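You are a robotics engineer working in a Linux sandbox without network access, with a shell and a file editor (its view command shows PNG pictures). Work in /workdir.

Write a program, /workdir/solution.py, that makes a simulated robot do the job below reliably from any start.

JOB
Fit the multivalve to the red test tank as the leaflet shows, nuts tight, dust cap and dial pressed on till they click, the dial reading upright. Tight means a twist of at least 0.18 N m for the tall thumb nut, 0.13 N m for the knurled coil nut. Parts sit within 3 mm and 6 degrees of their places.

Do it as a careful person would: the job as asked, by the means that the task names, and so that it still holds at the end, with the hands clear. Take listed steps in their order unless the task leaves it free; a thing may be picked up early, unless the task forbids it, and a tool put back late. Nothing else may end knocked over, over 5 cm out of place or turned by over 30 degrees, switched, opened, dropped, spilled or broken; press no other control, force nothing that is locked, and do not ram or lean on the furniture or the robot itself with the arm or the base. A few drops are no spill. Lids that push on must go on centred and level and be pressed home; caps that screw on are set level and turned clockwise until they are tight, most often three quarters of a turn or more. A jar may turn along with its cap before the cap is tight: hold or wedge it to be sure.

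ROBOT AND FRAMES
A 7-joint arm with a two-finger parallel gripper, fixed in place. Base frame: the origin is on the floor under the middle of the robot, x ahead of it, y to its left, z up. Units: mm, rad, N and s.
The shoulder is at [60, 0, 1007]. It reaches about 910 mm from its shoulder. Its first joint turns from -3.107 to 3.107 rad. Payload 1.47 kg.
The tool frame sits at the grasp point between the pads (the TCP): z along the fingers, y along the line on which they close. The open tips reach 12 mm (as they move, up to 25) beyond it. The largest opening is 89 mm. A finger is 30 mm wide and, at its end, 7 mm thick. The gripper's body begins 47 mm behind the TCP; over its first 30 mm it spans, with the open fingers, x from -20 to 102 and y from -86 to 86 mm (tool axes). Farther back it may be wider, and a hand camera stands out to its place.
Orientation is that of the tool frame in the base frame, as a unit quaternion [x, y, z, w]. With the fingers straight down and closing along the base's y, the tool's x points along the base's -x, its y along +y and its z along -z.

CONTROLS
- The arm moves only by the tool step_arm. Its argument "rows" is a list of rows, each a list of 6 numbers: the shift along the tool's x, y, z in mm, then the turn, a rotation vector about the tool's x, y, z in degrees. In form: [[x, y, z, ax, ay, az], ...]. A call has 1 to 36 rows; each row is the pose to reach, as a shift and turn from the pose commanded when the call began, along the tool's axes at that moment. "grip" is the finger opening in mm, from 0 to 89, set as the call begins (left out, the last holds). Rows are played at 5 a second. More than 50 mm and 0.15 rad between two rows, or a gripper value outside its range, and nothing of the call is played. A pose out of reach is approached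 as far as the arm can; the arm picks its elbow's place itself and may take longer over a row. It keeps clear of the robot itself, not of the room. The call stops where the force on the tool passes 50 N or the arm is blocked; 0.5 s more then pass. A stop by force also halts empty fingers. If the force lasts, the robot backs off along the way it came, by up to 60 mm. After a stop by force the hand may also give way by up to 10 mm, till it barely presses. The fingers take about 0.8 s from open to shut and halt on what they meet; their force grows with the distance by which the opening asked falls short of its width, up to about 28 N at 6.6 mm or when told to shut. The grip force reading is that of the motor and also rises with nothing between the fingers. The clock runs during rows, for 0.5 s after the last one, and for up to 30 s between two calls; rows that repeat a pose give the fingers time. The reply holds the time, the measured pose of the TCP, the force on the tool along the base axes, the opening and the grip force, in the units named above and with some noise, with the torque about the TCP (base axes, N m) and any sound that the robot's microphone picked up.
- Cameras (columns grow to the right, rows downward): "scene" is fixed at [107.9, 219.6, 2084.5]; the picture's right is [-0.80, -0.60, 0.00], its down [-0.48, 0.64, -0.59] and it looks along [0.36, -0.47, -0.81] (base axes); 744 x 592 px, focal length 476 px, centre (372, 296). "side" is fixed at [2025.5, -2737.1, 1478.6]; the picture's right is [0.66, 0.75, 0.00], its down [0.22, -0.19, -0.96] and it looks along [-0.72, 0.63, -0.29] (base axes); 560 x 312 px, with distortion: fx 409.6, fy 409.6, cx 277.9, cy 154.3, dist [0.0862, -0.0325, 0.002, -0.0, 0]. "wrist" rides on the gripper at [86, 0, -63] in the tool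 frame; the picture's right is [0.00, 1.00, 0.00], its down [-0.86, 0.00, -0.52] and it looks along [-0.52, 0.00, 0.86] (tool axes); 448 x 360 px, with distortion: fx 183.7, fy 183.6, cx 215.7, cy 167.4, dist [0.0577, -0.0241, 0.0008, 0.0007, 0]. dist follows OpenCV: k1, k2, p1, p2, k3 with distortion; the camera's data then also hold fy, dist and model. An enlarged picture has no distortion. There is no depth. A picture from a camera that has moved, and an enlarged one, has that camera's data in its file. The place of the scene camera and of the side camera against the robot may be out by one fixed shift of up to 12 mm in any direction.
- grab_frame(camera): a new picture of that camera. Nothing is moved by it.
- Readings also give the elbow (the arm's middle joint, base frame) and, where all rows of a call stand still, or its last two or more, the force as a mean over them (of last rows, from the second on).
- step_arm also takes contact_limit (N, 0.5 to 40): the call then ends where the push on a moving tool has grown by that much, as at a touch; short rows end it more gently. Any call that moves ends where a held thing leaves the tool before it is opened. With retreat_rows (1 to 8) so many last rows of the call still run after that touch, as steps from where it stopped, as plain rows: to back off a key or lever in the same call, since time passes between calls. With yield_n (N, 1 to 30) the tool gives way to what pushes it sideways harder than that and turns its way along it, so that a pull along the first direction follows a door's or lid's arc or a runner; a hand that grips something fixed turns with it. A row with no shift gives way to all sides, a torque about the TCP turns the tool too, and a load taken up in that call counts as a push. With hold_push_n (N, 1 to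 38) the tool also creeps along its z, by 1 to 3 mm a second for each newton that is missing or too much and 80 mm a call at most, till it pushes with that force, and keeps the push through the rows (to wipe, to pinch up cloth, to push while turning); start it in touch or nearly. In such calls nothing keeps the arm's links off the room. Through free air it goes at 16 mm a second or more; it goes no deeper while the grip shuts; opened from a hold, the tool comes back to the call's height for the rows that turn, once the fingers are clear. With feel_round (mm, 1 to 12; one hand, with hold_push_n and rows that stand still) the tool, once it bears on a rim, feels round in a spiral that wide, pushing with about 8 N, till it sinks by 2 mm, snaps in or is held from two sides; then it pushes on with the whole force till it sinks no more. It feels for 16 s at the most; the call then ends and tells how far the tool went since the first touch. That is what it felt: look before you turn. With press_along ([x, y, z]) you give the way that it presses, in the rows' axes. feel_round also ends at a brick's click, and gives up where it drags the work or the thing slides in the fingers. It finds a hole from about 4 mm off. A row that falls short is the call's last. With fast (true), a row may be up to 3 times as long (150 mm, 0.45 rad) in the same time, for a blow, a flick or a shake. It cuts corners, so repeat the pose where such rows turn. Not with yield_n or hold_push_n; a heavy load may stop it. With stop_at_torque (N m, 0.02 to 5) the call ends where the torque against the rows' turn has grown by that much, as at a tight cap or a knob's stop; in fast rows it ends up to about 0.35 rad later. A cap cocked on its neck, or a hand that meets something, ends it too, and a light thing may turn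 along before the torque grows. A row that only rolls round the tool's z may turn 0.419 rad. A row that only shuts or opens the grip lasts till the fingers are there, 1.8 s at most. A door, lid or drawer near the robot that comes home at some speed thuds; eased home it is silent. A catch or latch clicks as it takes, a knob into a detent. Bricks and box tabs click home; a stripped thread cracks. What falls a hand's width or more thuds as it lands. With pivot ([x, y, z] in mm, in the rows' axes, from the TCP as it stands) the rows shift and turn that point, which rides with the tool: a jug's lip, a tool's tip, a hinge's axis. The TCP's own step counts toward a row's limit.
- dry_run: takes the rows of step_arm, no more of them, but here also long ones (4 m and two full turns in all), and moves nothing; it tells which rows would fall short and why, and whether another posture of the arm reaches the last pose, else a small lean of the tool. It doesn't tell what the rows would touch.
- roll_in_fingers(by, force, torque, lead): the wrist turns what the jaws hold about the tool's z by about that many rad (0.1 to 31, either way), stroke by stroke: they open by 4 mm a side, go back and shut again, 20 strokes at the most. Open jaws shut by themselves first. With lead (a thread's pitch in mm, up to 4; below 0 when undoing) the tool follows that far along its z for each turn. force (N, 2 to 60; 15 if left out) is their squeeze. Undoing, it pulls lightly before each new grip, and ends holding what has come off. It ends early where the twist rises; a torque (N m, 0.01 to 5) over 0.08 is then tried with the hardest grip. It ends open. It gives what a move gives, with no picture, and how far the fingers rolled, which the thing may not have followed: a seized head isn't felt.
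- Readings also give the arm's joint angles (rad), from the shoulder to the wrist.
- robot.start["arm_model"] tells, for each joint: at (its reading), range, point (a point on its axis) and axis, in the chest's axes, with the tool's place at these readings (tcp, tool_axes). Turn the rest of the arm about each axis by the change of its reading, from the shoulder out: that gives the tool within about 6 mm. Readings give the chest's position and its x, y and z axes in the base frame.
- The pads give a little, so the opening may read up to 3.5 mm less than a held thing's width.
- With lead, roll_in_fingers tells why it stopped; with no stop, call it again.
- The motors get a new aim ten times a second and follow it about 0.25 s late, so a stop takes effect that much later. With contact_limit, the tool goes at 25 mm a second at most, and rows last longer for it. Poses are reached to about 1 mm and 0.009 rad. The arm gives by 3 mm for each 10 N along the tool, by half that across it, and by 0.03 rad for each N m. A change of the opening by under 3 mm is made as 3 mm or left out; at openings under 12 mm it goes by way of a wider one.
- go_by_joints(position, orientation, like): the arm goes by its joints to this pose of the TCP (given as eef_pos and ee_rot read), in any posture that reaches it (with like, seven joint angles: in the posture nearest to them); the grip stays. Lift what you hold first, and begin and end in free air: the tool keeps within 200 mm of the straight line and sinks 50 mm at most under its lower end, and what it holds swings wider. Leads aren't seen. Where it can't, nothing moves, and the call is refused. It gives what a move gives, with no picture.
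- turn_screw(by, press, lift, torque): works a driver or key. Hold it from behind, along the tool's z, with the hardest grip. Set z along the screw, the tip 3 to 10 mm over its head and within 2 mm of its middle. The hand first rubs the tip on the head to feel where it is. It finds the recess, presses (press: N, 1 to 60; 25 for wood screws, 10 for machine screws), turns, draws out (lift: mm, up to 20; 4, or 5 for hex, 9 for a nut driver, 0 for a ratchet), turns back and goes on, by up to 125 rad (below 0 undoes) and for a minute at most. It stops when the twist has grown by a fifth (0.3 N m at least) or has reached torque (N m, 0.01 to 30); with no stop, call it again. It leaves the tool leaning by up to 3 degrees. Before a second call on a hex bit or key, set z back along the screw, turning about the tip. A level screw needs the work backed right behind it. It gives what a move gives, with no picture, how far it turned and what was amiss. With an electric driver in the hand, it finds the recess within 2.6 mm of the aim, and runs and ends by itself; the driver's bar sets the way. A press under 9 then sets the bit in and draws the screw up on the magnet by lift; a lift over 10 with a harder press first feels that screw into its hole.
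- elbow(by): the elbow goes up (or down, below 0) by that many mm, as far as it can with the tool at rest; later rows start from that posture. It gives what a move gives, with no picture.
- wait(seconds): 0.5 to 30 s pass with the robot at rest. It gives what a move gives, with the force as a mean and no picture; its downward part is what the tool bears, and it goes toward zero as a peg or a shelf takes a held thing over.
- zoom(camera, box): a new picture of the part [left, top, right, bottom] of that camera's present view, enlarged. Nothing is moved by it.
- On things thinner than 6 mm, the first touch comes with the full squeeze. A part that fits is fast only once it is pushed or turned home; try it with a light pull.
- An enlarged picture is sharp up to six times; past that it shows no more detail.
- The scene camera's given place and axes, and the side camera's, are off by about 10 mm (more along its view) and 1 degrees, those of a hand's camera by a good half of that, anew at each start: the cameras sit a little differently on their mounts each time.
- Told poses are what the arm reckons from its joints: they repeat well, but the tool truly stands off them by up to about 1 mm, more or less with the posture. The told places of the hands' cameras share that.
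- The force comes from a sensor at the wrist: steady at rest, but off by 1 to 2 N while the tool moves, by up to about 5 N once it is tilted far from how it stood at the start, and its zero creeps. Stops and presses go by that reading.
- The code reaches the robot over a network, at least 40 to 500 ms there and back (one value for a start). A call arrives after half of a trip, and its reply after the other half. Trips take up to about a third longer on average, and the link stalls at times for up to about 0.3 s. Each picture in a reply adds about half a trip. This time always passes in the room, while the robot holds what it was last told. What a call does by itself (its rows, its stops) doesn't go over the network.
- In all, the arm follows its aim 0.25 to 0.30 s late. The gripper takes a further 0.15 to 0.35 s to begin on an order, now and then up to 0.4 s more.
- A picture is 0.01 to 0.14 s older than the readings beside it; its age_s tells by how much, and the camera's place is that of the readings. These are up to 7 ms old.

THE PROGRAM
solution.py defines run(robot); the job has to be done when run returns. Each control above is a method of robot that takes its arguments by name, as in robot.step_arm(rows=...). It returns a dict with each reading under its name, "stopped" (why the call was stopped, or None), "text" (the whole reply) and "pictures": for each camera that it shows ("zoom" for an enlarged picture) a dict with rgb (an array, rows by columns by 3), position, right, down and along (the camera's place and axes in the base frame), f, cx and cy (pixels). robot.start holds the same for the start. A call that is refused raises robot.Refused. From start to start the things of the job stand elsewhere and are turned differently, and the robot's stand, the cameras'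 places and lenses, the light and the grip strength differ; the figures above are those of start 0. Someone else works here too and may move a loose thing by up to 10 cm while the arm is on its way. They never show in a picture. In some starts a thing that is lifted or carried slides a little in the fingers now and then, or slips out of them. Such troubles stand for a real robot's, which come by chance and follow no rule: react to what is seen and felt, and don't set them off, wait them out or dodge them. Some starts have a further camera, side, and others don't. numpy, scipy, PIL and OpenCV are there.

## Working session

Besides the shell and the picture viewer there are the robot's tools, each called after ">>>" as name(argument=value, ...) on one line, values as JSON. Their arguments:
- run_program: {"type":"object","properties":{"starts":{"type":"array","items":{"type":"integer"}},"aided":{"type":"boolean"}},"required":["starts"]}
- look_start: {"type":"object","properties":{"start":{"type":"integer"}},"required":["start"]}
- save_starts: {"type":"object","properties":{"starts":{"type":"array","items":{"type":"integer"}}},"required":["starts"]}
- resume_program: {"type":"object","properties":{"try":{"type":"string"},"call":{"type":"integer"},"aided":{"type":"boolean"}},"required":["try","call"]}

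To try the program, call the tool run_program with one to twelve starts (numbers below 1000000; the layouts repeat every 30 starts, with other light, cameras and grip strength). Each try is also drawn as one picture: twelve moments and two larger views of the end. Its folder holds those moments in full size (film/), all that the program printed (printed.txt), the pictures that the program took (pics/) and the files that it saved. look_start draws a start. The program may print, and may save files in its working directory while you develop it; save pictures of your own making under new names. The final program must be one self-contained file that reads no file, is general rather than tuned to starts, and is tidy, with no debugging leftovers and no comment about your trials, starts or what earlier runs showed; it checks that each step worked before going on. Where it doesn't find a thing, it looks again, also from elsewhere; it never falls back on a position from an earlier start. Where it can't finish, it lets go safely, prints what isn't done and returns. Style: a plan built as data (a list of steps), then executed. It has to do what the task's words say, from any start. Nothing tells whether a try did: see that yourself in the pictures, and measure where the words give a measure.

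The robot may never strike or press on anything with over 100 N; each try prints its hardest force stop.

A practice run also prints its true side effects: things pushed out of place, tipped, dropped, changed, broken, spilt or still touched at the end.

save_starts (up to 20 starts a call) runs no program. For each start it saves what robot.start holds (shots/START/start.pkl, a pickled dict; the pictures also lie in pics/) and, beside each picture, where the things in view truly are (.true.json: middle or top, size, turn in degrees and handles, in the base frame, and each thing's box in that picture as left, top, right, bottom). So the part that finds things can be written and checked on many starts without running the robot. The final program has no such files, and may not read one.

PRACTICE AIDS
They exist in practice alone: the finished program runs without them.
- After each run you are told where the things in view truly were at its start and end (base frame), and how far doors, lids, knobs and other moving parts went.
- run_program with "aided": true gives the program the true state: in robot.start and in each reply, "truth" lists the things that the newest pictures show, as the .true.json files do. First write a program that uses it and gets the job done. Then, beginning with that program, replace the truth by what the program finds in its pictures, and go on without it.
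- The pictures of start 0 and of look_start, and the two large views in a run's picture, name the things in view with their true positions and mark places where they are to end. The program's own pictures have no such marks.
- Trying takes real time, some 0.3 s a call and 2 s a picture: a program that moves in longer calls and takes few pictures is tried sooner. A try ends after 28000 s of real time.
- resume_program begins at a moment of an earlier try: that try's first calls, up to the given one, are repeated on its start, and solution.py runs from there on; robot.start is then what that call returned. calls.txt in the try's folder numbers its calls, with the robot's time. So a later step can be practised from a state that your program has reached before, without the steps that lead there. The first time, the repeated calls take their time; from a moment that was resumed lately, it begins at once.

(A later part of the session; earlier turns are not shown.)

```bash
cd /workdir && cat src/70_finding.py src/75_scout.py
```

```text
# ---------------------------------------------------------------- finding things

def find_leaflet(picture, tank):
    """The pose of the leaflet, whose white margin stands out from what lies round it."""
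    foot = np.arange(-200, 201, 20.0)
    rise = np.arange(15, 160, 20.0)
    inside = np.vstack([np.c_[foot, 0 * foot, 0 * foot + 4], *(np.c_[0 * rise + x, 0 * rise, rise] for x in (-206, 206))])
    outward = np.vstack([np.tile(-Z, (len(foot), 1)), np.tile(-X, (len(rise), 1)), np.tile(X, (len(rise), 1))])
    light = np.log(picture.smooth.min(2) + 10)
    best, reach = np.array([45.0, 170.0, 0.0]), np.array([130.0, 100.0, 24.0])
    for step in (np.array([10.0, 5.0, 2.0]), np.array([3.0, 1.5, 0.6])):
        x, y, yaw = choices(*[b + np.arange(-r, r + 0.1, s) for b, r, s in zip(best, reach, step)])
        poses = tank @ shift(x, y, -TANK_HEIGHT) @ turn(Z, yaw * DEG) @ LEAFLET_LEAN
        inner, outer = (picture.project(apply(poses, inside + outward * away)) for away in (0, 11))
        contrast = np.clip(sample(light, inner) - sample(light, outer), -0.1, 0.3) * picture.shows(inner)
        k = contrast.sum(1).argmax()
        best, reach = np.array([x[k], y[k], yaw[k]]), 2 * step
    return poses[k]


def colour_masks(tint):
    """Where each colour is, given the logarithms of the colours against that of the bench."""
    red, green, blue = np.moveaxis(tint, -1, 0)
    return {"yellow": (np.minimum(red, green) - blue > 0.45) & (red > green), "blue": blue - red > 0.4,
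            "green": green - np.maximum(red, blue) > 0.2, "grey": np.ptp(tint, axis=-1) < 0.35}


class TopView:
    """A picture laid out on the bench's top, with each cell's colour against the bare top."""

    def __init__(self, picture, bench, points, solids):
        self.picture, self.points = picture, points
        self.step = length(points[0, 1] - points[0, 0])
        pixels = picture.project(points)
        free = picture.shows(pixels, 3) & (bench.margin(points) > -4)
        free[free] = ~picture.hides(points[free], solids, 2.0)
        self.free = ndimage.binary_erosion(free, iterations=2, border_value=1)
        logs = np.log(sample(picture.smooth if self.step < 2 else picture.rgb.astype(np.float32), pixels) + 8)
        self.usual = np.median(logs[self.free], 0) if self.free.any() else np.zeros(3)
        logs = np.where(self.free[..., None], logs - self.usual, 0)
        bare = cv2.medianBlur(np.clip(logs * 80 + 128, 0, 255).astype(np.uint8), int(36 / self.step) * 2 + 1)
        tint = logs - (bare - 128.0) / 80
        self.brass = logs[..., :2].min(2) - logs[..., 2] > 0.45
        self.light, self.colours = tint.mean(2), colour_masks(tint)
        self.busy = np.sqrt(self.blurred((self.light - self.blurred(self.light, 3)) ** 2, 3))
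        chroma = length(tint - self.light[..., None])
        self.odd = np.minimum(np.max([np.abs(self.light) / 0.5, chroma / 0.3, self.busy / 0.12], 0), 1) * self.free

    @classmethod
    def round(cls, picture, bench, point, solids):
        """The view of the patch on which a part at that point shows."""
        x, y = np.meshgrid(np.arange(-55.0, 56), np.arange(-55.0, 56))
        middle = picture.on_level(picture.project(point), bench.level)[0]
        return cls(picture, bench, middle + np.stack([x, y, 0 * x], -1), solids)

    def blurred(self, values, radius):
        return cv2.GaussianBlur(values.astype(np.float32), (0, 0), radius / self.step)

    def covered(self, shape, pose, grow=0.0):
        flat = self.points.reshape(-1, 3)
        return hidden_by(shape, pose, self.picture.eye, flat, grow).reshape(self.free.shape)

    def patch(self, mask):
        """The middle and the area of the mask's largest patch."""
        labels, _ = ndimage.label(ndimage.binary_closing(mask, iterations=int(8 / self.step)))
        sizes = np.bincount(labels[labels > 0], minlength=1)
        return self.points[labels == sizes.argmax()].mean(0), sizes.max() * self.step ** 2

    def spots(self):
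        """Places where something small stands out from the bench, the clearest first."""
        strength = self.blurred(self.odd, 5) / (self.blurred(self.free, 5) * 0.7 + 0.3)
        found = []
        while strength.max() > 0.58 and len(found) < 14:
            point = self.points.reshape(-1, 3)[strength.argmax()]
            for _ in range(4):
                weights = self.odd ** 3 * (length(self.points - point) < 26) + 1e-9
                point = (self.points * weights[..., None]).sum((0, 1)) / weights.sum()
            strength[length(self.points - self.points.reshape(-1, 3)[strength.argmax()]) < 15] = 0
            strength[length(self.points - point) < 27] = 0
            if all(length(point - other) > 12 for other in found):
                found.append(point)
        return found

    def likeness(self, kind, pose):
        """How well the cells that a part would cover agree with its looks; about 1 at best."""
        inside = self.covered(kind.shape, pose, -0.5) & self.free
        beside = self.covered(kind.shape, pose, 7.0) & ~self.covered(kind.shape, pose, 2.5) & self.free
        if inside.sum() < 60:
            return -1.0
        share = {name: mask[inside].mean() for name, mask in self.colours.items()}
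        light, apart = self.light[inside], self.odd[inside].mean() - self.odd[beside].sum() / (beside.sum() + 1)
        if kind.colour != "grey":
            return apart + min(share[kind.colour], 0.6) - 0.3 - 2 * (share[kind.colour] < 0.25)
        if share["yellow"] + share["blue"] + share["green"] > 0.3:
            return -1.0
        if kind is GAUGE and axis(pose)[2] > 0.7:
            return apart + min(face_match(self.picture, pose), 0.7) * 2 - 1
        shine = np.percentile(light, 90) - np.median(light) + np.percentile(light, 95)
        return apart + np.clip(shine if kind is NUT else -shine, -0.3, 0.2)


def face_match(picture, poses):
    """For each pose of the dial, how well the picture agrees with the scale and letters on its face."""
    x, y = grid(0.8, 16, 16).T
    x, y = (values[np.hypot(x, y) < 15.5] for values in (x, y))
    scale = (np.abs(np.hypot(x, y + 3) - 11.2) < 2.85) & (np.abs(np.arctan2(x, y + 3)) < 80 * DEG)
    ink = scale + 0.5 * ((np.abs(x) < 8.5) & (np.abs(y + 9.3) < 3)) + 1.0 * (np.hypot(x, y + 3) < 2)
    points = apply(poses, np.c_[x, y, 0 * x + GAUGE.height])
    shown = ~picture.hides(points.reshape(-1, 3)).reshape(points.shape[:-1])
    dark = -sample(picture.smooth, picture.project(points)).min(-1)
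    dark, ink = (values - (values * shown).sum(-1, keepdims=True) / (shown.sum(-1, keepdims=True) + 1e-9)
                 for values in (dark, ink))
    return dot(unit(dark * shown), unit(ink * shown))


def outline_of(kind):
    """The part's shape without what tells its turn about its own axis."""
    return kind.shape[:1] if kind is MAGNET else kind.shape


def upended(kind, pose):
    """The pose that fills the same room with the part's ends swapped."""
    return pose @ shift(0, 0, kind.height) @ turn(Y, np.pi)


def resting_poses(kind):
    """Lists of poses in which a part can rest with its middle over the origin, one for each attitude."""
    def toppled(about, degrees):
        poses = turn(Z, circle(24)) @ turn(about, degrees * DEG) @ shift(0, 0, -kind.height / 2)
        return raised(poses, -apply(poses[0], hull_of(kind.shape))[:, 2].min())

    if kind is SEAL:
        return [[np.eye(4)], [shift(0, 0, HOLDER.height)]]
    if kind is BODY:
        return [shift(0, 0, 36.5) @ turn(Z, circle(36)) @ turn(X, side * 59 * DEG) for side in (-1, 1)]
    if kind is HOLDER:
        return [turn(Z, circle(40)[:20])]
    # The coil can lean on its plug and the thumb nut on its foot; the coil and its nut look alike from both ends.
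    leaning = {MAGNET: [toppled(-X, 72)], NUT: [toppled(Y, 84.5)]}.get(kind, [])
    on_head = [] if kind in (MAGNET, KNOB) else [[upended(kind, np.eye(4))]]
    return [[np.eye(4)], *on_head, *leaning, toppled(Y, 90)]


def resting_slack(kind, pose):
    """The slack of a part on the bench: free along the top, tight in height and tilt."""
    up = np.abs(pose[2, :3])
    return np.r_[4 - 3.6 * up / up.max(), np.where(up[:2] > 0.5, 0.15, 0.02), 0.08 * (kind in (BODY, HOLDER))]


def plug_fit(pictures, poses, solids):
    """The coil's pose, among turns of the given ones about their axes, with the plug best borne out."""
    def fit(pose):
        others = [*solids, (COIL[:1], pose)]
        support = np.concatenate([match_edges(picture, COIL[1:], pose, others, 1.0, 0.8).support
                                  for picture in pictures])
        return Fit(pose, support.sum() / (len(support) + 1e-9), len(support))

    best = max((fit(pose @ turn(Z, spin)) for pose in poses for spin in circle(72)), key=lambda f: f.evidence)
    return max((fit(best.pose @ turn(Z, spin * DEG)) for spin in range(-4, 5)), key=lambda f: f.evidence)


def dial_turned(picture, pose, reach):
    """The dial's pose, turned about its axis by up to reach degrees to where its face agrees best."""
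    for spins in (np.arange(-reach, reach + 1, 6), np.arange(-6, 6.1, 0.5)):
        poses = pose @ turn(Z, spins * DEG)
        pose = poses[face_match(picture, poses).argmax()]
    return pose


def with_its_turn(picture, kind, pose, solids):
    """The pose of a keyed part with its turn about its own axis made out."""
    if kind is MAGNET and pose[2, 1] > -0.7:
        return plug_fit([picture], [pose, upended(kind, pose)], solids).pose
    if kind is GAUGE and axis(pose) @ unit(picture.eye - place(pose)) > 0.3:
        return dial_turned(picture, pose, 180)
    return pose


def fit_upright(picture, shape, point, solids):
    """Fits a large upright thing of any yaw near the point."""
    tries = search([picture], shape, shift(point) @ turn(Z, circle(40)), grid(3, 27, 27, 0), 3, solids, keep=4)
    return max((refine([picture], shape, pose, (6, 6, 1, 0.01, 0.01, 0.1), solids, (4, 3, 2, 1.2, 0.8))
                for _, pose in tries), key=lambda fit: fit.evidence)


def own_support(picture, shape, pose, solids):
    """The support of those edges that cannot be the outlines of other things."""
    match = match_edges(picture, shape, pose, solids, 1.0, 0.6)
    points = apply(pose, match.points)
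    own = ~np.any([hidden_by(*solid, picture.eye, points, 2.0) for solid in solids], 0)
    return match.support[own].sum() / (own.sum() + 5)


def places_of_colour(views, kind, points, solids):
    """Those places among the points where the views agree on the kind's colour, the clearest first."""
    votes, size = np.ones(len(points)), radius_of(kind.shape)
    for view in views:
        picture, pixels = view.picture, view.picture.project(points)
        mask = colour_masks(np.log(picture.smooth + 8) - view.usual)[kind.colour].astype(np.float32)
        shown = picture.shows(pixels) & ~picture.hides(points, solids)
        votes *= np.where(shown, sample(cv2.GaussianBlur(mask, (0, 0), 1.5), pixels), 0.6)
    points = points[votes > 0.5]
    while len(points) > 10:
        counts = cKDTree(points).query_ball_point(points, 0.6 * size, return_length=True)
        point = points[counts.argmax()]
        for _ in range(4):
            point = points[length(points - point) < (2 if kind is SEAL else 1) * size].mean(0)
        yield point
        points = points[np.minimum(length(points - point), length(points - points[counts.argmax()])) > size]


def attitudes_of(kind):
    """Turns that cover all the ways in which a fallen part may lie."""
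    if kind is BODY:
        yaws, pitches, rolls = choices(circle(36), np.array([0, -20, 20]) * DEG, np.array([0, 30, 59, 85, 155, 205, 275, 301, 330]) * DEG)
        return turn(Z, yaws) @ turn(Y, pitches) @ turn(X, rolls)
    tilts = np.arange(0, {SEAL: 61, MAGNET: 91, KNOB: 91}.get(kind, 181), 15) * DEG
    return np.concatenate([turn(Z, circle(int(23 * np.sin(tilt)) + 1)) @ turn(Y, tilt) for tilt in tilts])


def fit_fallen(pictures, kind, point, solids):
    """Fits a part that lies round the point in any attitude."""
    shape = outline_of(kind)
    middle, step = (np.zeros(3), 3.0) if kind is BODY else (middle_of(shape, np.eye(4)), 2.0)
    poses = shift(point) @ attitudes_of(kind) @ shift(-middle)
    tries = search(pictures, shape, poses, grid(step, *[4 * step] * 3), step, solids, keep=6)
    slack = (4, 4, 4, 0.2, 0.2, 0.2 * (kind is BODY))
    return max((refine(pictures, shape, pose, slack, solids, (2 * step, step, 1.5, 1, 0.7)) for _, pose in tries),
               key=lambda fit: fit.evidence)


@dataclass
class Sighting:
    kind: Kind
    pose: np.ndarray
    score: float


def sighting_of(view, kind, fit, solids):
    """Rates the reading that a part of the kind lies as fitted."""
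    pose = with_its_turn(view.picture, kind, fit.pose, solids)
    score = (view.likeness(kind, pose) + fit.quality + 0.4 * np.tanh(fit.evidence / 50)
             - 2 * max(0.5 - own_support(view.picture, outline_of(kind), pose, solids), 0))
    if kind in (GAUGE, KNOB) and abs(axis(pose)[2]) < 0.5:
        # On their sides these show nothing telling but their outlines.
        score += np.clip(2.5 * (fit.quality - 0.68), -0.3, 0.3)
    return Sighting(kind, pose, score)


def identify(picture, bench, point, solids, kinds, earlier=()):
    """What lies on the bench near the point and how, the likeliest reading first. Earlier readings are tried too."""
    view, fixed = TopView.round(picture, bench, point, solids), bench.solids(*bench.parts())
    centre, sightings = view.points[55, 55], []

    def settled(kind, pose):
        return locate(picture, outline_of(kind), pose, grid(0.75, 4.5, 4.5, 0), resting_slack(kind, pose), solids)

    def has_room(kind, pose):
        return kind in (SEAL, HOLDER) or bench.distance(apply(pose, hull_of(outline_of(kind))), fixed, 1).min() > -4.5

    spots = [spot for spot in view.spots() if length(spot - centre) < 32]
    for kind in kinds:
        if kind.colour == "grey":
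            spot = min(spots, key=lambda spot: length(spot - centre), default=None)
        else:
            cells = view.points[view.colours[kind.colour] & (length(view.points - centre) < 45)]
            spot = cells.mean(0) if len(cells) > (300 if kind is SEAL else 120) else None
        shape, step = outline_of(kind), 2.5 if kind is HOLDER else 1.5
        reach = step * (9 if kind.colour == "grey" else 6)
        for poses in resting_poses(kind) if spot is not None else ():
            middle = picture.on_level(picture.project(spot), bench.level + middle_of(shape, poses[0])[2])[0]
            poses = shift(middle[0], middle[1], bench.level) @ np.array(poses)
            tries = search([picture], shape, poses, grid(step, reach, reach, 0), step, solids, keep=len(poses))
            fits = [refine([picture], shape, pose, resting_slack(kind, pose), solids, (1.2 * step, 1.2, 0.8, 0.6))
                    for pose in islice((pose for _, pose in tries if has_room(kind, pose)), 3)]
            if fits:
                fit = max(fits, key=lambda fit: fit.evidence)
                fit = settled(kind, fit.pose) if kind.colour == "grey" and fit.quality > 0.25 else fit
                sightings.append(sighting_of(view, kind, fit, solids))
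    for part in earlier:
        if part.kind in kinds and part.kind.colour == "grey" and part.middle[2] < bench.level + 25:
            sightings.append(sighting_of(view, part.kind, settled(part.kind, part.pose), solids))
    return sorted(sightings, key=lambda sighting: -sighting.score)


SURE_SCORE = 1.3


class Scout:
    """Takes the camera to places with a clear view, and keeps the bench's list of things true."""

    def __init__(self, arm, eye, bench, wanted):
        self.arm, self.eye, self.bench = arm, eye, bench
        self.wanted = list(wanted)
        x, y = np.meshgrid(*(np.arange(low, high, 2.0) for low, high in zip(*WORK_AREA)))
        self.cells = apply(bench.tank, np.stack([x, y, 0 * x - TANK_HEIGHT], -1))
        self.seen = np.zeros(x.shape, bool)
        self.focus = place(bench.tank)
        self.dismissed = []
        self.least_score = SURE_SCORE

    def lookouts(self, point, radius, distance, slant, side=None, without=()):
        """Tool poses with a clear view of a ball round the point, the most convenient first.

        slant is the wished angle of the view from straight down, side its wished heading.
        """
        arm, eye = self.arm, self.eye
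        slants, sides, scales, leans, yaws = choices(
            np.unique(np.maximum(slant + np.array([-15, 0, 15, 30]) * DEG, 0)), circle(8), (1, 1.35),
            np.array([0, 16, 32, 48]) * DEG, np.arange(-135, 136, 30) * DEG)
        keep = (slants > 0) | (sides == 0)
        slants, sides, scales, leans, yaws = (values[keep] for values in (slants, sides, scales, leans, yaws))
        eyes = point + axis(turn(Z, sides) @ turn(Y, slants)) * distance * scales[:, None]
        tools = turn(Z, arm.bearing(point)) @ turn(Y, -leans) @ pointing_down(yaws)
        tools = put_at(tools, eyes - apply(tools, place(eye.on_hand)))
        seen = unit(dot(inverse(tools @ eye.on_hand)[:, :3, :3], (point - eyes)[:, None]))
        spread = np.arctan(radius / distance / scales)
        framed = ((np.arctan2(seen[:, 1], seen[:, 2]) - spread > -42 * DEG) & (seen[:, 1] < 0.1)
                  & (np.abs(np.arctan2(seen[:, 0], seen[:, 2])) + spread < 48 * DEG))
        cost = (arm.posture(tools).strain + np.abs(slants - slant) / (12 * DEG) + 3 * (scales - 1) + leans
                + 0.3 * length(gap(arm.aim, tools)[:, 3:]) + np.abs(seen[:, 0]) + np.where(framed, 0, np.inf))
        if side is not None:
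            cost += 1.5 * np.abs(wrap(sides - side))
        order = np.argsort(cost)[:300]
        order = order[np.isfinite(cost[order])]
        room, height = self.bench.clearance(tools[order], arm.opening, self.bench.solids())
        order = order[(room > 12) & (height > 20)][:80]
        targets = point + 0.6 * min(radius, 30) * np.array([0 * X, X, -X, Y, -Y])
        for k in order:
            blockers = self.bench.solids(*without) + [(hand_in_view(round(arm.opening)), tools[k])]
            cost[k] += 8 * np.any([hidden_by(*solid, eyes[k], targets, 0) for solid in blockers], 0).mean()
        return tools[order[np.argsort(cost[order])]]

    def visit(self, point, radius, distance, slant=0.0, side=None, without=()):
        """Goes to a place with a view of the point; tells whether there was a way."""
        return any(self.bench.travel(tool) for tool in self.lookouts(point, radius, distance, slant, side, without)[:12])

    def overview(self):
        """Looks over the whole work place from high above."""
        arm, bench = self.arm, self.bench
        arm.grip(0)
        arm.go(arm.line(arm.aim, self.eye.viewpoint(apply(bench.tank, (0, -20, -TANK_HEIGHT)), 0, 26 * DEG, 420)))
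        picture = self.eye.wide()
        bench.add(LEAFLET, find_leaflet(picture, bench.tank))
        self.take_stock(picture)

    def missing(self):
        return {kind for kind in self.wanted if self.wanted.count(kind) > len(self.bench.parts([kind]))}

    def forget(self, point):
        """Something is gone from the point, so its surroundings have to be seen anew."""
        self.focus = point
        self.seen &= length(self.cells - point) > 200
        self.dismissed = [other for other in self.dismissed if length(other - point) > 60]

    def top_view(self, picture):
        return TopView(picture, self.bench, self.cells, self.bench.solids(*self.bench.parts()))

    def take_stock(self, picture):
        """Strikes off the parts that a wide picture shows to be gone, and examines what is new in it."""
        bench = self.bench
        if BODY in self.missing():
            self.note_valve(picture)
        view = self.top_view(picture)
        rays = self.cells - picture.eye
        sharp = view.free & (length(rays) < 620) & (unit(rays)[..., 2] < -0.6)
        for part in bench.parts():
            cells = view.covered(part.shape, part.pose, -1)
            if (cells & sharp).sum() > 0.6 * cells.sum() and view.odd[cells & sharp].mean() < 0.3:
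                bench.things.remove(part)
                self.forget(part.middle)
        self.seen |= sharp
        for spot in view.spots():
            point = picture.on_level(picture.project(spot), bench.level + 10)[0]
            known = any(distance_to(thing.shape, thing.pose, point) < 8 for thing in bench.things if thing.kind)
            doubts = sum(length(point - other) < 20 for other in self.dismissed)
            if known or doubts > 1 or not (self.missing() or length(point - self.focus) < 100):
                continue
            if not self.examine(point):
                self.dismissed.append(point)
                self.seen &= (length(self.cells - spot) > 18) | (doubts > 0)

    def note_valve(self, picture):
        """Lists the valve, if a wide picture shows it. Where it is first seen, its stand is under it."""
        bench = self.bench
        view = TopView(picture, bench, self.cells + 35 * Z, [solid for solid in bench.solids() if solid[0] is LEAFLET])
        spot, area = view.patch(view.brass)
        if area < 1200:
            return
        high = picture.on_level(picture.project(spot), bench.level + TANK_HEIGHT)[0]
        fit = fit_upright(self.eye.close(high, 105), VALVE, high, bench.solids())
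        first = all(thing.shape is not VALVE_STAND for thing in bench.things)
        if fit.quality > (0.42 if first else 0.6):
            bench.add(VALVE, fit.pose, BODY)
            if first:
                bench.add(VALVE_STAND, raised(fit.pose, -TANK_HEIGHT))
        elif not first:
            self.find_fallen(BODY, spot + 10 * Z)

    def find_fallen(self, kind, centre):
        """Looks from three sides for a part that lies anyhow round the centre; returns it, if it is there."""
        bench, solids, views = self.bench, self.bench.solids(), []
        for side in self.arm.bearing(centre) + circle(3) + np.pi:
            if self.visit(centre, 90, 220, 25 * DEG, side):
                views.append(self.top_view(self.eye.close(centre, 95)))
        if len(views) < 2:
            return None
        points = centre + grid(3.0, 96, 96, 42)
        room = bench.distance(points, solids, 99)
        points = points[(room > 1) & (room < 2 * radius_of(kind.shape)) & (length(points - centre) < 96)]
        pictures, fits = [view.picture for view in views], []
        for point in islice(places_of_colour(views, kind, points, solids), 1 if kind is BODY else 10):
            fits.append(fit_fallen(pictures, kind, point, solids))
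        if kind not in (SEAL, BODY):
            fits = [fit for fit in fits if bench.distance(middle_of(kind.shape, fit.pose)[None], solids, 9) > 5]
        fit = max(fits, key=lambda fit: fit.quality, default=None)
        if fit is None or fit.quality < {BODY: 0.34, SEAL: 0.45, MAGNET: 0.5}.get(kind, 0.56):
            return None
        return bench.add(kind.shape, plug_fit(pictures, [fit.pose, upended(kind, fit.pose)], solids).pose
                         if kind is MAGNET else fit.pose, kind)

    def examine(self, point):
        """Lists anew what lies at the point, from an enlarged picture; returns it, if it is made out."""
        bench = self.bench
        picture = self.eye.close(point, 42)
        earlier = [part for part in bench.parts() if length(part.middle - point) < 20]
        bench.things = [thing for thing in bench.things if thing not in earlier]
        kinds = [kind for kind in SMALL_KINDS if kind in self.wanted]
        for _ in range(2):
            stand = [] if bench.parts([HOLDER]) else [HOLDER]
            sightings = identify(picture, bench, point, bench.solids(), kinds + stand, earlier)
            if not sightings or sightings[0].score < self.least_score:
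                break
            thing = bench.add(sightings[0].kind.shape, sightings[0].pose, sightings[0].kind)
            if thing.kind is not SEAL:
                return thing if kinds else bench.things[-2]
            kinds, point = [], thing.middle
        return None if kinds else bench.things[-1]

    def search(self, done):
        """Looks at the unseen patches of the bench, those near the focus first, until done."""
        bench = self.bench
        flat = self.cells.reshape(-1, 3)
        for _ in range(16):
            if done():
                return
            taken = bench.distance(flat + 8 * Z, bench.solids(), 10).reshape(self.seen.shape) < 6
            unseen = (~self.seen & ~taken).astype(np.float32)
            worth = ((cv2.GaussianBlur(unseen, (0, 0), 3) > 0.6) * np.sqrt(cv2.GaussianBlur(unseen, (0, 0), 15))
                     * np.exp(-length(self.cells - self.focus) / 100))
            if worth.max() == 0:
                return
            point = flat[worth.argmax()]
            if self.visit(point, 70, 250):
                self.take_stock(self.eye.wide())
            self.seen |= length(self.cells - point) < 45

    def inspect(self, part):
        """Looks at a part and its neighbours from close by; returns it as it lies now, if it is there."""
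        bench, kind, self.focus = self.bench, part.kind, part.middle
        if not self.visit(part.middle, *((90, 230) if kind is BODY else (36, 170)), without=[part]):
            raise Setback(f"there is no way to look at the {kind.name}")
        if kind is BODY:
            fit = locate(self.eye.close(part.middle, 95), VALVE, part.pose, grid(1.5, 4.5, 4.5, 0),
                         resting_slack(BODY, part.pose), bench.solids(part))
            part.pose = fit.pose
            if fit.quality < 0.34:
                bench.things.remove(part)
                return None
        picture = self.eye.wide()
        self.take_stock(picture)
        for other in bench.parts():
            rim = apply(other.pose, hull_of(other.shape))
            shown = picture.shows(picture.project(rim)) & ~picture.hides(rim, bench.solids(other))
            if other is part or (length(other.middle - part.middle) < 85 and shown.mean() > 0.85):
                self.examine(other.middle)
        part = next((other for other in bench.parts([kind]) if length(other.middle - self.focus) < 30), None)
        if part and (kind is MAGNET or (kind in (CAP, GAUGE) and abs(axis(part.pose)[2]) < 0.5)):
            side = heading(part.pose[:3, 1] if kind is MAGNET else axis(part.pose))
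            if self.visit(part.middle, 36, 150, 40 * DEG, side, without=[part]):
                part = self.examine(part.middle)
        return part if part and part.kind is kind else None

    def find(self, kind):
        """A loose part of the kind, freshly measured. Each new survey of the bench asks for less likeness."""
        self.arm.grip(0)
        self.least_score = SURE_SCORE
        for survey in range(3):
            for _ in range(4):
                # A lost part may lie in the way, so all of the kind have to be accounted for.
                self.search(lambda: kind not in self.missing())
                if kind in self.missing() and (survey < 2 or not self.bench.parts([kind])):
                    break
                listed = min(self.bench.parts([kind]), key=lambda part: length(part.middle - self.focus))
                if part := self.inspect(listed):
                    return part
                self.forget(listed.middle)
                self.least_score -= 0.03
            if part := self.find_fallen(kind, place(self.bench.tank) + 15 * Z):
                return part
            self.seen[:], self.dismissed = False, []
            self.least_score = SURE_SCORE - 0.12 * (survey + 1)
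        raise Missing(f"the {kind.name} was not found")
```

```bash
cd /workdir && cat src/80_planner.py src/85_hand.py
```

```text
# ---------------------------------------------------------------- choosing grasps

SPINS = turn(Z, circle(24))
# Tilt, place along the pads, depth on them, width and cost: squarely, or with the fingers' corners.
RING_GRASPS = ((0, 0, 0, 12, 0), *((side * tilt, -side * along, *rest) for side in (1, -1) for tilt, along, *rest in
                                   ((25, 6, 4, 10, 8), (45, 10, 6, 9, 12), (15, 11, 0, 9, 14), (30, 12, -0.5, 8, 18))))
REGRASP_COST = 5.0
VALVE_STROKE = 68.0


@dataclass
class Grasps:
    """Ways to take a part, by sort (rows) and by spin about its axis (columns).

    tools holds the tool's poses and pivots the middles of what it grips, both in the part's frame;
    final marks the grasps that can mount the part.
    """
    tools: np.ndarray
    pivots: np.ndarray
    widths: np.ndarray
    costs: np.ndarray
    final: np.ndarray


def grasp_family(frames, widths, costs, final, tilt, along, depth):
    """Grasps that close along the frames' y, with the frames' origin at along and depth on the pads."""
    size = (len(tilt), len(SPINS))
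    widths, costs, final = (np.broadcast_to(values, size) for values in (widths, costs, final))
    tips = np.array([tip_reach(width) for width in widths[0]])
    tools = frames @ turn(Y, tilt)[:, None] @ shift(-along[:, None], 0, depth[:, None] - tips)
    return tools, np.broadcast_to(place(frames), size + (3,)), widths, costs, final


def centred(frames, points):
    """The frames, each moved along its y to the middle of the points, and the points' widths that way."""
    sides = apply(inverse(frames), points)[..., 1]
    return frames @ shift(0, (sides.max(1) + sides.min(1)) / 2, 0), np.ptp(sides, axis=1)


def band_grasps(frames, widths, span, costs=0.0, firm=True, square=False):
    """Grasps across a band of that span round the frames' z.

    Only those at the firm spins can mount the part, and with square only those that are not tilted.
    """
    tilt, along, depth = choices(wrap(circle(48)), (-13, -10, -5, 0, 5, 10, 13), (4.5, 6, 8, 10, 13, 17, 22.5))
    band = np.linspace(-0.5, 0.5, 21) * span
    across, back = along[:, None] + np.outer(np.sin(tilt), band), depth[:, None] + np.outer(np.cos(tilt), band)
    covered = ((np.abs(across) < 13.5) & (back > 2.3) & (back < 36)).mean(1) * span
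    share = np.minimum(covered / min(span, 11.0), 1)
    tilt, along, depth, share = (values[share > 0.45] for values in (tilt, along, depth, share))
    costs = costs + (3 * (1 - share) + 30 * np.maximum(0.7 - share, 0) + (along / 16) ** 2)[:, None]
    final = (np.abs(tilt) + np.abs(along) < 0.01) if square else np.abs(tilt) < 60 * DEG
    return grasp_family(frames, widths, costs, final[:, None] & firm, tilt, along, depth)


@lru_cache(maxsize=None)
def grasps_of(kind):
    """The ring is taken by its wall, other parts across; also by their ends, or the valve by its post or rim."""
    level = SPINS @ turn(X, np.pi)
    if kind is SEAL:
        tilt, along, depth, width, cost = np.transpose(RING_GRASPS)
        frames = raised(level, 1.7) @ shift(0, 21.3, 0)
        return Grasps(*grasp_family(frames, width[:, None], cost[:, None], tilt[:, None] == 0, tilt * DEG, along, depth))

    frames, widths, costs, firm = raised(level, np.mean(kind.band)), 2 * kind.radius, 0.0, True
    if kind is MAGNET:
        frames, widths = centred(frames, hull_of(COIL))
        # A pad that meets the plug askew turns the coil.
        costs = np.select([np.abs(SPINS[:, 0, 0]) > 0.99, np.abs(SPINS[:, 0, 0]) < 0.3], [0, 1], 3)
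        firm = costs < 3
    families = [band_grasps(frames, widths, np.ptp(kind.band), costs, firm, square=kind in (NUT, KNOB))]
    if kind is NUT:
        foot = band_grasps(raised(level, 1.6), 21.8, 2.8, costs=4.0)
        families.append([values[axis(foot[0])[:, 0, 2] > 0.4] for values in foot])
    if kind is BODY:
        families.append(band_grasps(shift(*COIL_POST, 24) @ level, 12.0, 17.0, costs=25.0))
        tilt, along, depth = choices(np.arange(-60, 61, 15) * DEG, (-6.0, 0.0, 6.0), (5.0, 9.0))
        frames = SPINS @ shift(0, kind.radius - 3, np.mean(kind.band)) @ turn(X, np.pi / 2)
        families.append(grasp_family(frames, np.ptp(kind.band), 35 - depth[:, None], False, tilt, along, depth))
    else:
        along, depth = choices((-8.0, -4.0, 0.0, 4.0, 8.0), (3.5, 7.0))
        frames = raised(SPINS, kind.height / 2) @ turn(X, np.pi / 2)
        families.append(grasp_family(frames, kind.height, 1 + (along[:, None] / 10) ** 2, False, 0 * along, along, depth))
    grasps = Grasps(*map(np.concatenate, zip(*families)))
    for tools, width, costs in zip(grasps.tools, grasps.widths[:, 0], grasps.costs) if kind is BODY else ():
        hand = hand_points(*[min(round(width) + 16, 89)] * 2)
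        costs[(distance_to(VALVE, np.eye(4), apply(tools, hand[:, :3])) - hand[:, 3:].sum(1)).min(1) < 2.5] = np.inf
    return grasps


@dataclass
class Station:
    """A pose for a part, with the height of the straight stroke into it and out of it.

    At a threaded seat the fingers will sweep all round, and the hand may lean a little to reach it.
    Where slanting fingers would meet the bench first, the part may be let go higher by up to slack.
    """
    pose: np.ndarray
    stroke: float = 28.0
    final: bool = False
    threaded: bool = False
    slack: float = 0.0


@dataclass
class Move:
    """A grasp (the tool's pose in the part's frame) and the station to which it takes the part."""
    grasp: np.ndarray
    pivot: np.ndarray
    width: float
    station: Station


class Planner:
    """Finds grasps that suit both the place where a part lies and the place where it is to go."""

    def __init__(self, arm, bench):
        self.arm, self.bench = arm, bench
        self.variety = 0.0
        self.random = np.random.default_rng(0)

    def varied(self, costs):
        """The costs, shaken by as much as the setbacks so far call for another choice."""
        return costs + self.variety * self.random.random(costs.shape)

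    def within_reach(self, tools, station):
        """The tool poses, leant about the station's axis at the stroke's end where a thread needs that."""
        if not station.threaded:
            return tools
        high = raised(tools.reshape(-1, 4, 4), station.stroke)
        pivots = apply(inverse(tools.reshape(-1, 4, 4)), place(station.pose)[None])[:, 0]
        return raised(self.arm.leaning(high, pivots, FULL_STRETCH - 2), -station.stroke).reshape(tools.shape)

    def rate(self, tools, widths, station, solids, wanted=True):
        """Costs of tool poses (sorts by spins) at a station; infinite where a pose is not possible."""
        lean = between(axis(tools), -Z)
        usable = wanted & (lean < 58 * DEG)
        tools, lean = self.within_reach(tools[usable], station), lean[usable]
        widths = np.broadcast_to(widths, usable.shape)[usable].round()
        strain = (0.5 * (self.arm.posture(tools).strain + self.arm.posture(raised(tools, station.stroke)).strain)
                  + (lean / (40 * DEG)) ** 2 + (tools[:, 2, 1] / 0.25) ** 2)
        if station.threaded:
            extra = between(axis(tools), -Z) / DEG
            strain += np.where(extra < 5.1, (extra / 2) ** 2, np.inf)
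        crowding = np.zeros(len(tools))
        for width in np.unique(widths):
            chosen = np.flatnonzero(np.isfinite(strain) & (widths == width))
            opening = min(width + (12 if station.threaded else 6), 89)
            room, height = self.bench.clearance(tools[chosen], opening, solids, width=width)
            cost = 14 * np.exp(-np.maximum(room, -1) / 1.8) + 3 * np.exp(-np.maximum(height, 0) / 1.2)
            sunk = np.maximum(1.4 - height, 0)
            crowding[chosen] = np.where((room > -0.5) & (sunk <= station.slack), cost + 1.5 * sunk, np.inf)
        costs = np.stack([np.full(usable.shape, np.inf), np.zeros(usable.shape)])
        costs[:, usable] = strain, crowding
        return costs[0] + (costs[1].max(-1, keepdims=True) if station.threaded else costs[1])

    def costs_at(self, part, station, wanted=True):
        grasps = grasps_of(part.kind)
        wanted = wanted & np.isfinite(grasps.costs) & (grasps.final | (not station.final))
        return self.rate(station.pose @ grasps.tools, grasps.widths, station, self.bench.solids(part), wanted)

    def costs_to_take(self, part):
        """The costs of the grasps where the part lies."""
        station = Station(part.pose, VALVE_STROKE if part.kind is BODY else Station.stroke)
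        return self.costs_at(part, station) + grasps_of(part.kind).costs

    def free_spots(self, point, *without):
        """Up to three free places on the bench within easy reach: two near the point, then the roomiest."""
        bench = self.bench
        x, y = choices(*(np.arange(low + 55, high - 55, 12.0) for low, high in zip(*WORK_AREA)))
        spots = apply(bench.tank, np.c_[x, y, 0 * x - TANK_HEIGHT])[y < 130]
        room = bench.distance(spots + 10 * Z, bench.solids(*without), 140)
        ways = point + (spots - point)[:, None] * np.linspace(0, 1, 8)[:, None] * (1, 1, 0)
        costs = self.varied((np.maximum(110 - bench.margin(spots), 0) / 30) ** 2 + np.where(room > 38, 0, np.inf)
                            + ((length((spots - self.arm.shoulder)[:, :2]) - 500) / 130) ** 2)
        near = (length(spots - point) / 150 * bench.hazard(ways + 30 * Z).mean(1)
                + length(spots - place(bench.tank)) / 300 + (np.maximum(90 - room, 0) / 28) ** 2)
        found = []
        for wish in (near, near, ((140 - room) / 28) ** 2):
            if np.isfinite(costs.min()):
                found.append(spots[(costs + wish).argmin()])
                near[length(spots - found[-1]) < 60] = np.inf
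        return found

    def ways_by_bench(self, part, here, there, to_beat):
        """Costs and stations for setting a small part down, upright or on its side, to take it anew."""
        kind, grasps, options = part.kind, grasps_of(part.kind), []

        def add(pose, onward):
            station = Station(pose, slack=14.0)
            costs = self.costs_at(part, station, np.isfinite(here).any(1, keepdims=True)).min(1, keepdims=True)
            # A part that cannot be set down squarely can still be laid aside.
            options.append((here + np.minimum(costs, 100) + REGRASP_COST + onward, station))

        def best():
            return min([to_beat] + [costs.min() for costs, _ in options])

        from_upright = (there + grasps.costs).min() + 1
        least = here.min() + from_upright + 2 * REGRASP_COST
        for spot in self.free_spots(part.middle, part):
            if best() < least + (4 if options else -4):
                break
            add(shift(spot), from_upright)
            if kind is SEAL or best() < least + 7:
                continue
            slanted = np.abs(np.abs(axis(grasps.tools)[..., 2]) - 0.7) < 0.15
            standing = self.costs_at(part, options[-1][1], slanted).min(1, keepdims=True) + grasps.costs
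            lying = shift(spot) @ resting_poses(kind)[-1][::2]
            onward = [(self.costs_at(part, Station(pose), np.isfinite(standing)) + standing).min() for pose in lying]
            for k in np.argsort(onward)[:3]:
                add(lying[k], onward[k] + REGRASP_COST + from_upright)
        return options

    def ways_to_turn(self, valve, here, there, to_beat):
        """Costs and stations for laying a toppled valve down another way round."""
        bench, onward, options = self.bench, there + grasps_of(BODY).costs, []
        own = np.r_[place(valve.pose)[:2], bench.level]
        for spot in (own, *self.free_spots(own, valve)) if to_beat > 60 else ():
            for pose in shift(spot) @ np.concatenate(resting_poses(BODY))[::3]:
                station = Station(pose, VALVE_STROKE)
                if bench.distance(apply(pose, hull_of(VALVE)), bench.solids(valve), 20).min() > 8:
                    later = (self.costs_at(valve, station, np.isfinite(onward)) + onward).min()
                    options.append((here + self.costs_at(valve, station, np.isfinite(here + later)) + later, station))
        return options

    def moves(self, part, goal, direct=True):
        """Moves that take the part to the goal or to a better place for taking it anew, the best first."""
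        kind, grasps = part.kind, grasps_of(part.kind)
        here, there = self.varied(self.costs_to_take(part)), self.costs_at(part, goal)
        at_once = here + (there if kind.keyed else there.min(1, keepdims=True)) + (0 if direct else np.inf)
        detours = self.ways_to_turn if kind is BODY else self.ways_by_bench
        options = [(at_once, goal), *detours(part, here, there, at_once.min())]
        while True:
            costs, station = min(options, key=lambda option: option[0].min())
            index = np.unravel_index(costs.argmin(), costs.shape)
            if not np.isfinite(costs[index]):
                return
            yield Move(grasps.tools[index], grasps.pivots[index], grasps.widths[index], station)
            alike = dot(grasps.tools[..., :3, :3], grasps.tools[index][:3, :3]).sum(-1) > 1 + 2 * np.cos(17 * DEG)
            costs[alike] = np.inf

    def drags(self, part):
        """Moves that pinch a cramped part, however it lies, and pull it along the bench into the open."""
        if part.kind in (SEAL, BODY) or part.middle[2] > self.bench.level + 30:
            return
        bench, solids, hull = self.bench, self.bench.solids(part), apply(part.pose, hull_of(part.shape))
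        frames, widths = centred(shift(part.middle) @ pointing_down(circle(24)), hull)
        tilt, along, depth = choices(np.arange(-45, 46, 15) * DEG, (-13, -9, -5, 0, 5, 9, 13), (0, 4))
        tools, _, widths, _, _ = grasp_family(frames, widths, 0.0, False, tilt, along, depth)
        costs = self.varied(self.rate(tools, widths, Station(part.pose), solids) + ((along / 6) ** 2 - depth / 2)[:, None])
        ways = 45 * turn(Z, circle(16))[:, :3, 0]
        gains = np.array([min(bench.distance(hull + way, solids, 60).min(), bench.margin(hull + way).min()) for way in ways])
        for index in np.argsort(costs, axis=None)[:np.isfinite(costs).sum()][:30]:
            tool, width = tools.reshape(-1, 4, 4)[index], widths.flat[index]
            for way in ways[np.argsort(-gains)][:(gains > 12).sum()]:
                path = shift(np.outer(np.linspace(0, 1, 8), way)) @ tool
                room, _ = bench.clearance(path, width + 6, solids, apply(inverse(tool), hull))
                if room.min() > min(room[0], 2) - 1 and np.isfinite(self.arm.posture(raised(path, 28)).strain).all():
                    yield Move(inverse(part.pose) @ tool, np.zeros(3), width, Station(shift(way) @ part.pose))
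                    break


# ---------------------------------------------------------------- taking and setting down

class Hand:
    """Takes parts up and sets them down, and knows how the held part sits in the fingers."""

    def __init__(self, arm, eye, bench, planner):
        self.arm, self.eye, self.bench, self.planner = arm, eye, bench, planner
        self.part = self.held = self.move = None
        self.failed = []

    @property
    def part_pose(self):
        return self.arm.pose @ self.held

    def holds(self):
        """Tells whether the part is still between the fingers."""
        with suppress(Dropped):
            self.arm.grip(0)
        return self.arm.opening > 3

    def opening_for(self, tool, width, solids, spares):
        """The widest of the openings, given as spares over the width, that there is room for."""
        for opening in np.minimum(width + np.array(spares), 89):
            if self.bench.clearance(tool[None], opening, solids, width=width)[0][0] > 3.5:
                break
        return opening

    def way_out(self, tool, part):
        """Poses that take the open fingers from the tool's pose up until they are clear of the part."""
        up = unit(Z - tool[:3, 1] * tool[2, 1])
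        tips = apply(tool, [(x, y, 25) for x in (-15, 15) for y in (-12, 12)])
        rise = apply(part.pose, hull_of(part.shape))[:, 2].max() + 7 - tips[:, 2].min()
        poses = shift(np.outer(np.linspace(0.2, 1, 5), up * max(rise, 10) / up[2])) @ tool
        return self.arm.leaning(poses, (0, 0, 20), FULL_STRETCH - 2)

    def close_up(self, kind, pose):
        return self.eye.close(middle_of(kind.shape, pose), radius_of(kind.shape) + 12)

    def reach_round(self, part, kind, grasp, width):
        """Brings the open fingers round a part; tells whether there was a way to it."""
        arm, bench = self.arm, self.bench
        tool, solids = part.pose @ grasp, bench.solids(part)
        if any(length(miss[:3]) < 6 and length(miss[3:]) < 0.25 for miss in (gap(old, tool) for old in self.failed)):
            return False
        opening = self.opening_for(tool, width, solids, (12,) if kind is SEAL else (16, 12, 9, 6))
        way = self.way_out(tool, part)
        room, _ = bench.clearance(np.array([tool, *way]), opening, bench.solids() if kind is BODY else solids)
        if room.min() < min(room[0] - 1, 1):
            return False
        arm.grip(opening)
        if not bench.travel(way[-1]) or not arm.reaches([tool]):
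            return False
        fit = locate(self.close_up(kind, part.pose), part.shape, part.pose, grid(0.75, 3.75, 3.75, 0),
                     resting_slack(kind, part.pose), solids)
        if fit.count > 40:
            if fit.quality < 0.45:
                raise Setback(f"the {kind.name} is no longer where it was seen")
            part.pose = fit.pose
        tool = part.pose @ grasp
        arm.go(self.way_out(tool, part)[-1:])
        touched = arm.lower(raised(tool, -2.7), 2.0, 9) if kind is SEAL else arm.lower(tool, 4.0, 4.5)
        if touched and length(place(arm.pose) - place(tool)) > 3:
            self.failed.append(tool)
            raise Setback(f"something is in the way to the {kind.name}")
        return True

    def take(self, part, move):
        """Grips a part and lifts it off; tells whether there was a way to it."""
        arm, kind = self.arm, part.kind
        if not self.reach_round(part, kind, move.grasp, move.width):
            return False
        opening = arm.opening
        arm.grip(0)
        if not -(6 if kind is MAGNET else 3) < arm.opening + 0.4 - move.width < 3:
            self.failed.append(arm.pose)
            arm.grip(opening)
            raise Setback(f"the {kind.name} did not come between the fingers")
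        tool, miss = arm.pose, gap(arm.pose, part.pose @ move.grasp)[:3]
        self.part, self.move, self.held = part, move, shift(miss * (1, 0, 1)) @ inverse(move.grasp)
        self.bench.things.remove(part)
        if arm.follow([raised(arm.aim, VALVE_STROKE if kind is BODY else 8)], 5, contact_limit=20):
            self.failed.append(tool)
            arm.step([tool] * 2, loaded=True)
            self.let_go(part.pose)
            raise Setback(f"the {kind.name} is stuck")
        return True

    def drag(self, part, move):
        """Pinches a part and pulls it along the bench to the move's station; tells whether there was a way to it."""
        arm = self.arm
        if not self.reach_round(part, part.kind, move.grasp, move.width):
            return False
        start, opening = arm.aim, arm.opening
        arm.grip(0)
        with suppress(Dropped):
            arm.follow([shift(place(move.station.pose) - place(part.pose) + Z) @ start], 5, contact_limit=8)
        arm.step([arm.aim] * 2, grip=opening)
        part.pose = shift((place(arm.aim) - place(start)) * (1, 1, 0)) @ part.pose
        arm.go(self.way_out(arm.aim, part), stride=12)
        return True

    def look(self, picture):
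        """Measures anew how the held part sits in the fingers; tells whether it was made out.

        Where the part's size leaves its distance open, a part that has shifted is taken to
        have slid downwards. The tilt of a small part does not show from its end.
        """
        kind, tool, solids = self.part.kind, picture.tool, self.bench.solids()
        pose, grip, closing = tool @ self.held, self.move.pivot, tool[:3, 1]
        sight, down = (unit(way - closing * (way @ closing)) for way in (apply(pose, grip) - picture.eye, -Z))
        axes = turn(turn_between(axis(tool), sight)) @ tool
        tilts = kind is BODY or abs(sight @ axis(pose)) < 0.92

        def fit(start, depth=3.0):
            slack = np.array([1.5, 0.8, depth, 0.01, 0.03, 0.01]) * (1, 1, 1, tilts, tilts, tilts)
            return refine([picture], kind.shape, start, slack, solids, (1.5, 1, 0.7, 0.6), put_at(axes, apply(start, grip)))

        turned = swung(pose, np.outer(np.arange(-30, 31, 5) * DEG if tilts else [0], closing), apply(pose, grip))
        shifts = np.transpose(choices(np.arange(0, 16, 1.5), (-3, -1.5, 0, 1.5, 3), (-1.5, 0, 1.5)))
        tries = search([picture], kind.shape, turned, shifts @ [down, axes[:3, 0], closing], 1.5, solids, 3)
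        stayed, moved = fit(pose), max((fit(start) for _, start in tries), key=lambda other: other.evidence)
        best = moved if moved.evidence > 1.2 * stayed.evidence + 3 else stayed
        way, share = apply(best.pose, grip) - apply(pose, grip), down @ axes[:3, 0]
        slide = (way @ axes[:3, 0]) / share if abs(share) > 0.3 else 0.0
        doubt = 0.0 if kind is BODY else 0.5 * length(apply(pose, grip) - picture.eye) / kind.radius
        depth = np.clip((slide > 2.5) * slide * (down @ sight) - way @ sight, -doubt, doubt)
        best = fit(shift(sight * depth) @ best.pose, 0.0)
        if best.quality > 0.42:
            self.held = inverse(tool) @ (dial_turned(picture, best.pose, 6) if kind is GAUGE else best.pose)
        return best.quality > 0.42

    def tool_for(self, pose):
        """The tool's pose that has the held part at a pose, leant about the part where the reach needs it."""
        return self.arm.leaning((pose @ inverse(self.held))[None], place(self.held), FULL_STRETCH - 2)[0]

    def carry(self, station, height):
        """Brings the held part to a height over the station; returns the spin with which it arrives.

        A part that has slid may let the fingertips touch down first, so those poses only cost more.
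        """
        arm, bench, kind = self.arm, self.bench, self.part.kind
        spins = SPINS[:1] if kind.keyed and station.final or kind is BODY else SPINS
        tools = station.pose @ spins @ inverse(self.held)
        costs = (self.planner.rate(raised(tools, [[0], [5]]), self.move.width, station, bench.solids()) + [[0], [15]]).min(0)
        costs += 0.3 * length(gap(arm.aim, tools)[:, 3:])
        if station.threaded:
            costs += np.abs(wrap(arm.bearing(place(tools)) - yaw_of(tools)) + 1.0)
        for k in np.argsort(costs)[:6]:
            end = self.tool_for(raised(station.pose @ spins[k], height))
            if np.isfinite(costs[k]) and bench.travel(end, apply(self.held, hull_of(kind.shape))):
                return spins[k]
        raise Setback(f"there is no way to carry the {kind.name}")

    def feel_in(self):
        """Feels round with the held part; tells whether it has sunk into something or is held by it."""
        arm = self.arm
        down = (-arm.pose[2, :3]).round(3).tolist()
        found = arm.call("step_arm", rows=[[0] * 6] * 3, hold_push_n=6, feel_round=3, press_along=down)
        arm.call("step_arm", rows=[[0] * 6] * 5, hold_push_n=1, press_along=down)
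        return any(word in found for word in ("sank", "snap", "two sides"))

    def set_down(self, station):
        """Puts the held part at the station and returns it."""
        arm, kind = self.arm, self.part.kind
        height = VALVE_STROKE if kind is BODY else 20
        pose = station.pose @ self.carry(station, height)
        if not self.look(self.close_up(kind, self.part_pose)):
            raise Setback(f"the {kind.name} has turned in the fingers")
        early = max(-self.bench.clearance(self.tool_for(pose)[None], arm.opening, [])[1][0], 0)
        arm.go([self.tool_for(raised(pose, height - 3))])
        arm.lower(self.tool_for(raised(pose, early - 9)), 2.5, 13)
        if kind is BODY and place(self.part_pose)[2] > place(pose)[2] + 8:
            self.feel_in()
        if place(self.part_pose)[2] > place(pose)[2] + early + 8:
            arm.go([self.tool_for(raised(pose, height + early))], stride=12)
            raise Setback(f"the {kind.name} does not come down")
        return self.let_go(put_at(pose, np.r_[place(self.part_pose)[:2], place(pose)[2]]))

    def put_aside(self):
        """Lays the held part down, however it hangs in the fingers: on a free spot, if there is a way to one."""
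        arm, bench = self.arm, self.bench
        grip, hull = apply(self.held, self.move.pivot), apply(self.held, hull_of(self.part.shape))
        size = length(hull - grip).max() + 5
        ball = grip + size * np.array([X, -X, Y, -Y, -Z]) @ arm.pose[:3, :3]
        turned = turn(Z, np.array([0, 1, -1, 2, -2, 3, -3, 4]) * 45 * DEG) @ put_at(arm.aim, np.zeros(3)) @ shift(-grip)
        tools = [tool for spot in self.planner.free_spots(place(arm.pose))[::-1] for tool in shift(spot) @ turned]
        for load, tool in ((load, tool) for load in (ball, hull) for tool in tools):
            room, _ = bench.clearance(raised(tool, 10)[None], min(arm.opening + 16, 89), bench.solids())
            if room[0] > 0 and np.isfinite(arm.posture(tool).strain) and bench.travel(raised(tool, size + 8), load):
                break
        _, height = bench.clearance(arm.aim[None], arm.opening, [])
        arm.lower(raised(arm.aim, 1.5 - height[0]), 2.5, 30)
        arm.grip(arm.opening + 16)

    def let_go(self, pose):
        """Leaves the held part at a pose, draws the hand off it and returns it."""
        arm, part = self.arm, self.part
        spares = (8,) if part.shape is RING else (12, 9, 6)
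        arm.grip(self.opening_for(arm.pose, self.move.width, self.bench.solids(), spares))
        part.pose, self.part = pose, None
        self.bench.things.append(part)
        arm.go(self.way_out(arm.aim, part), stride=12)
        return part
```

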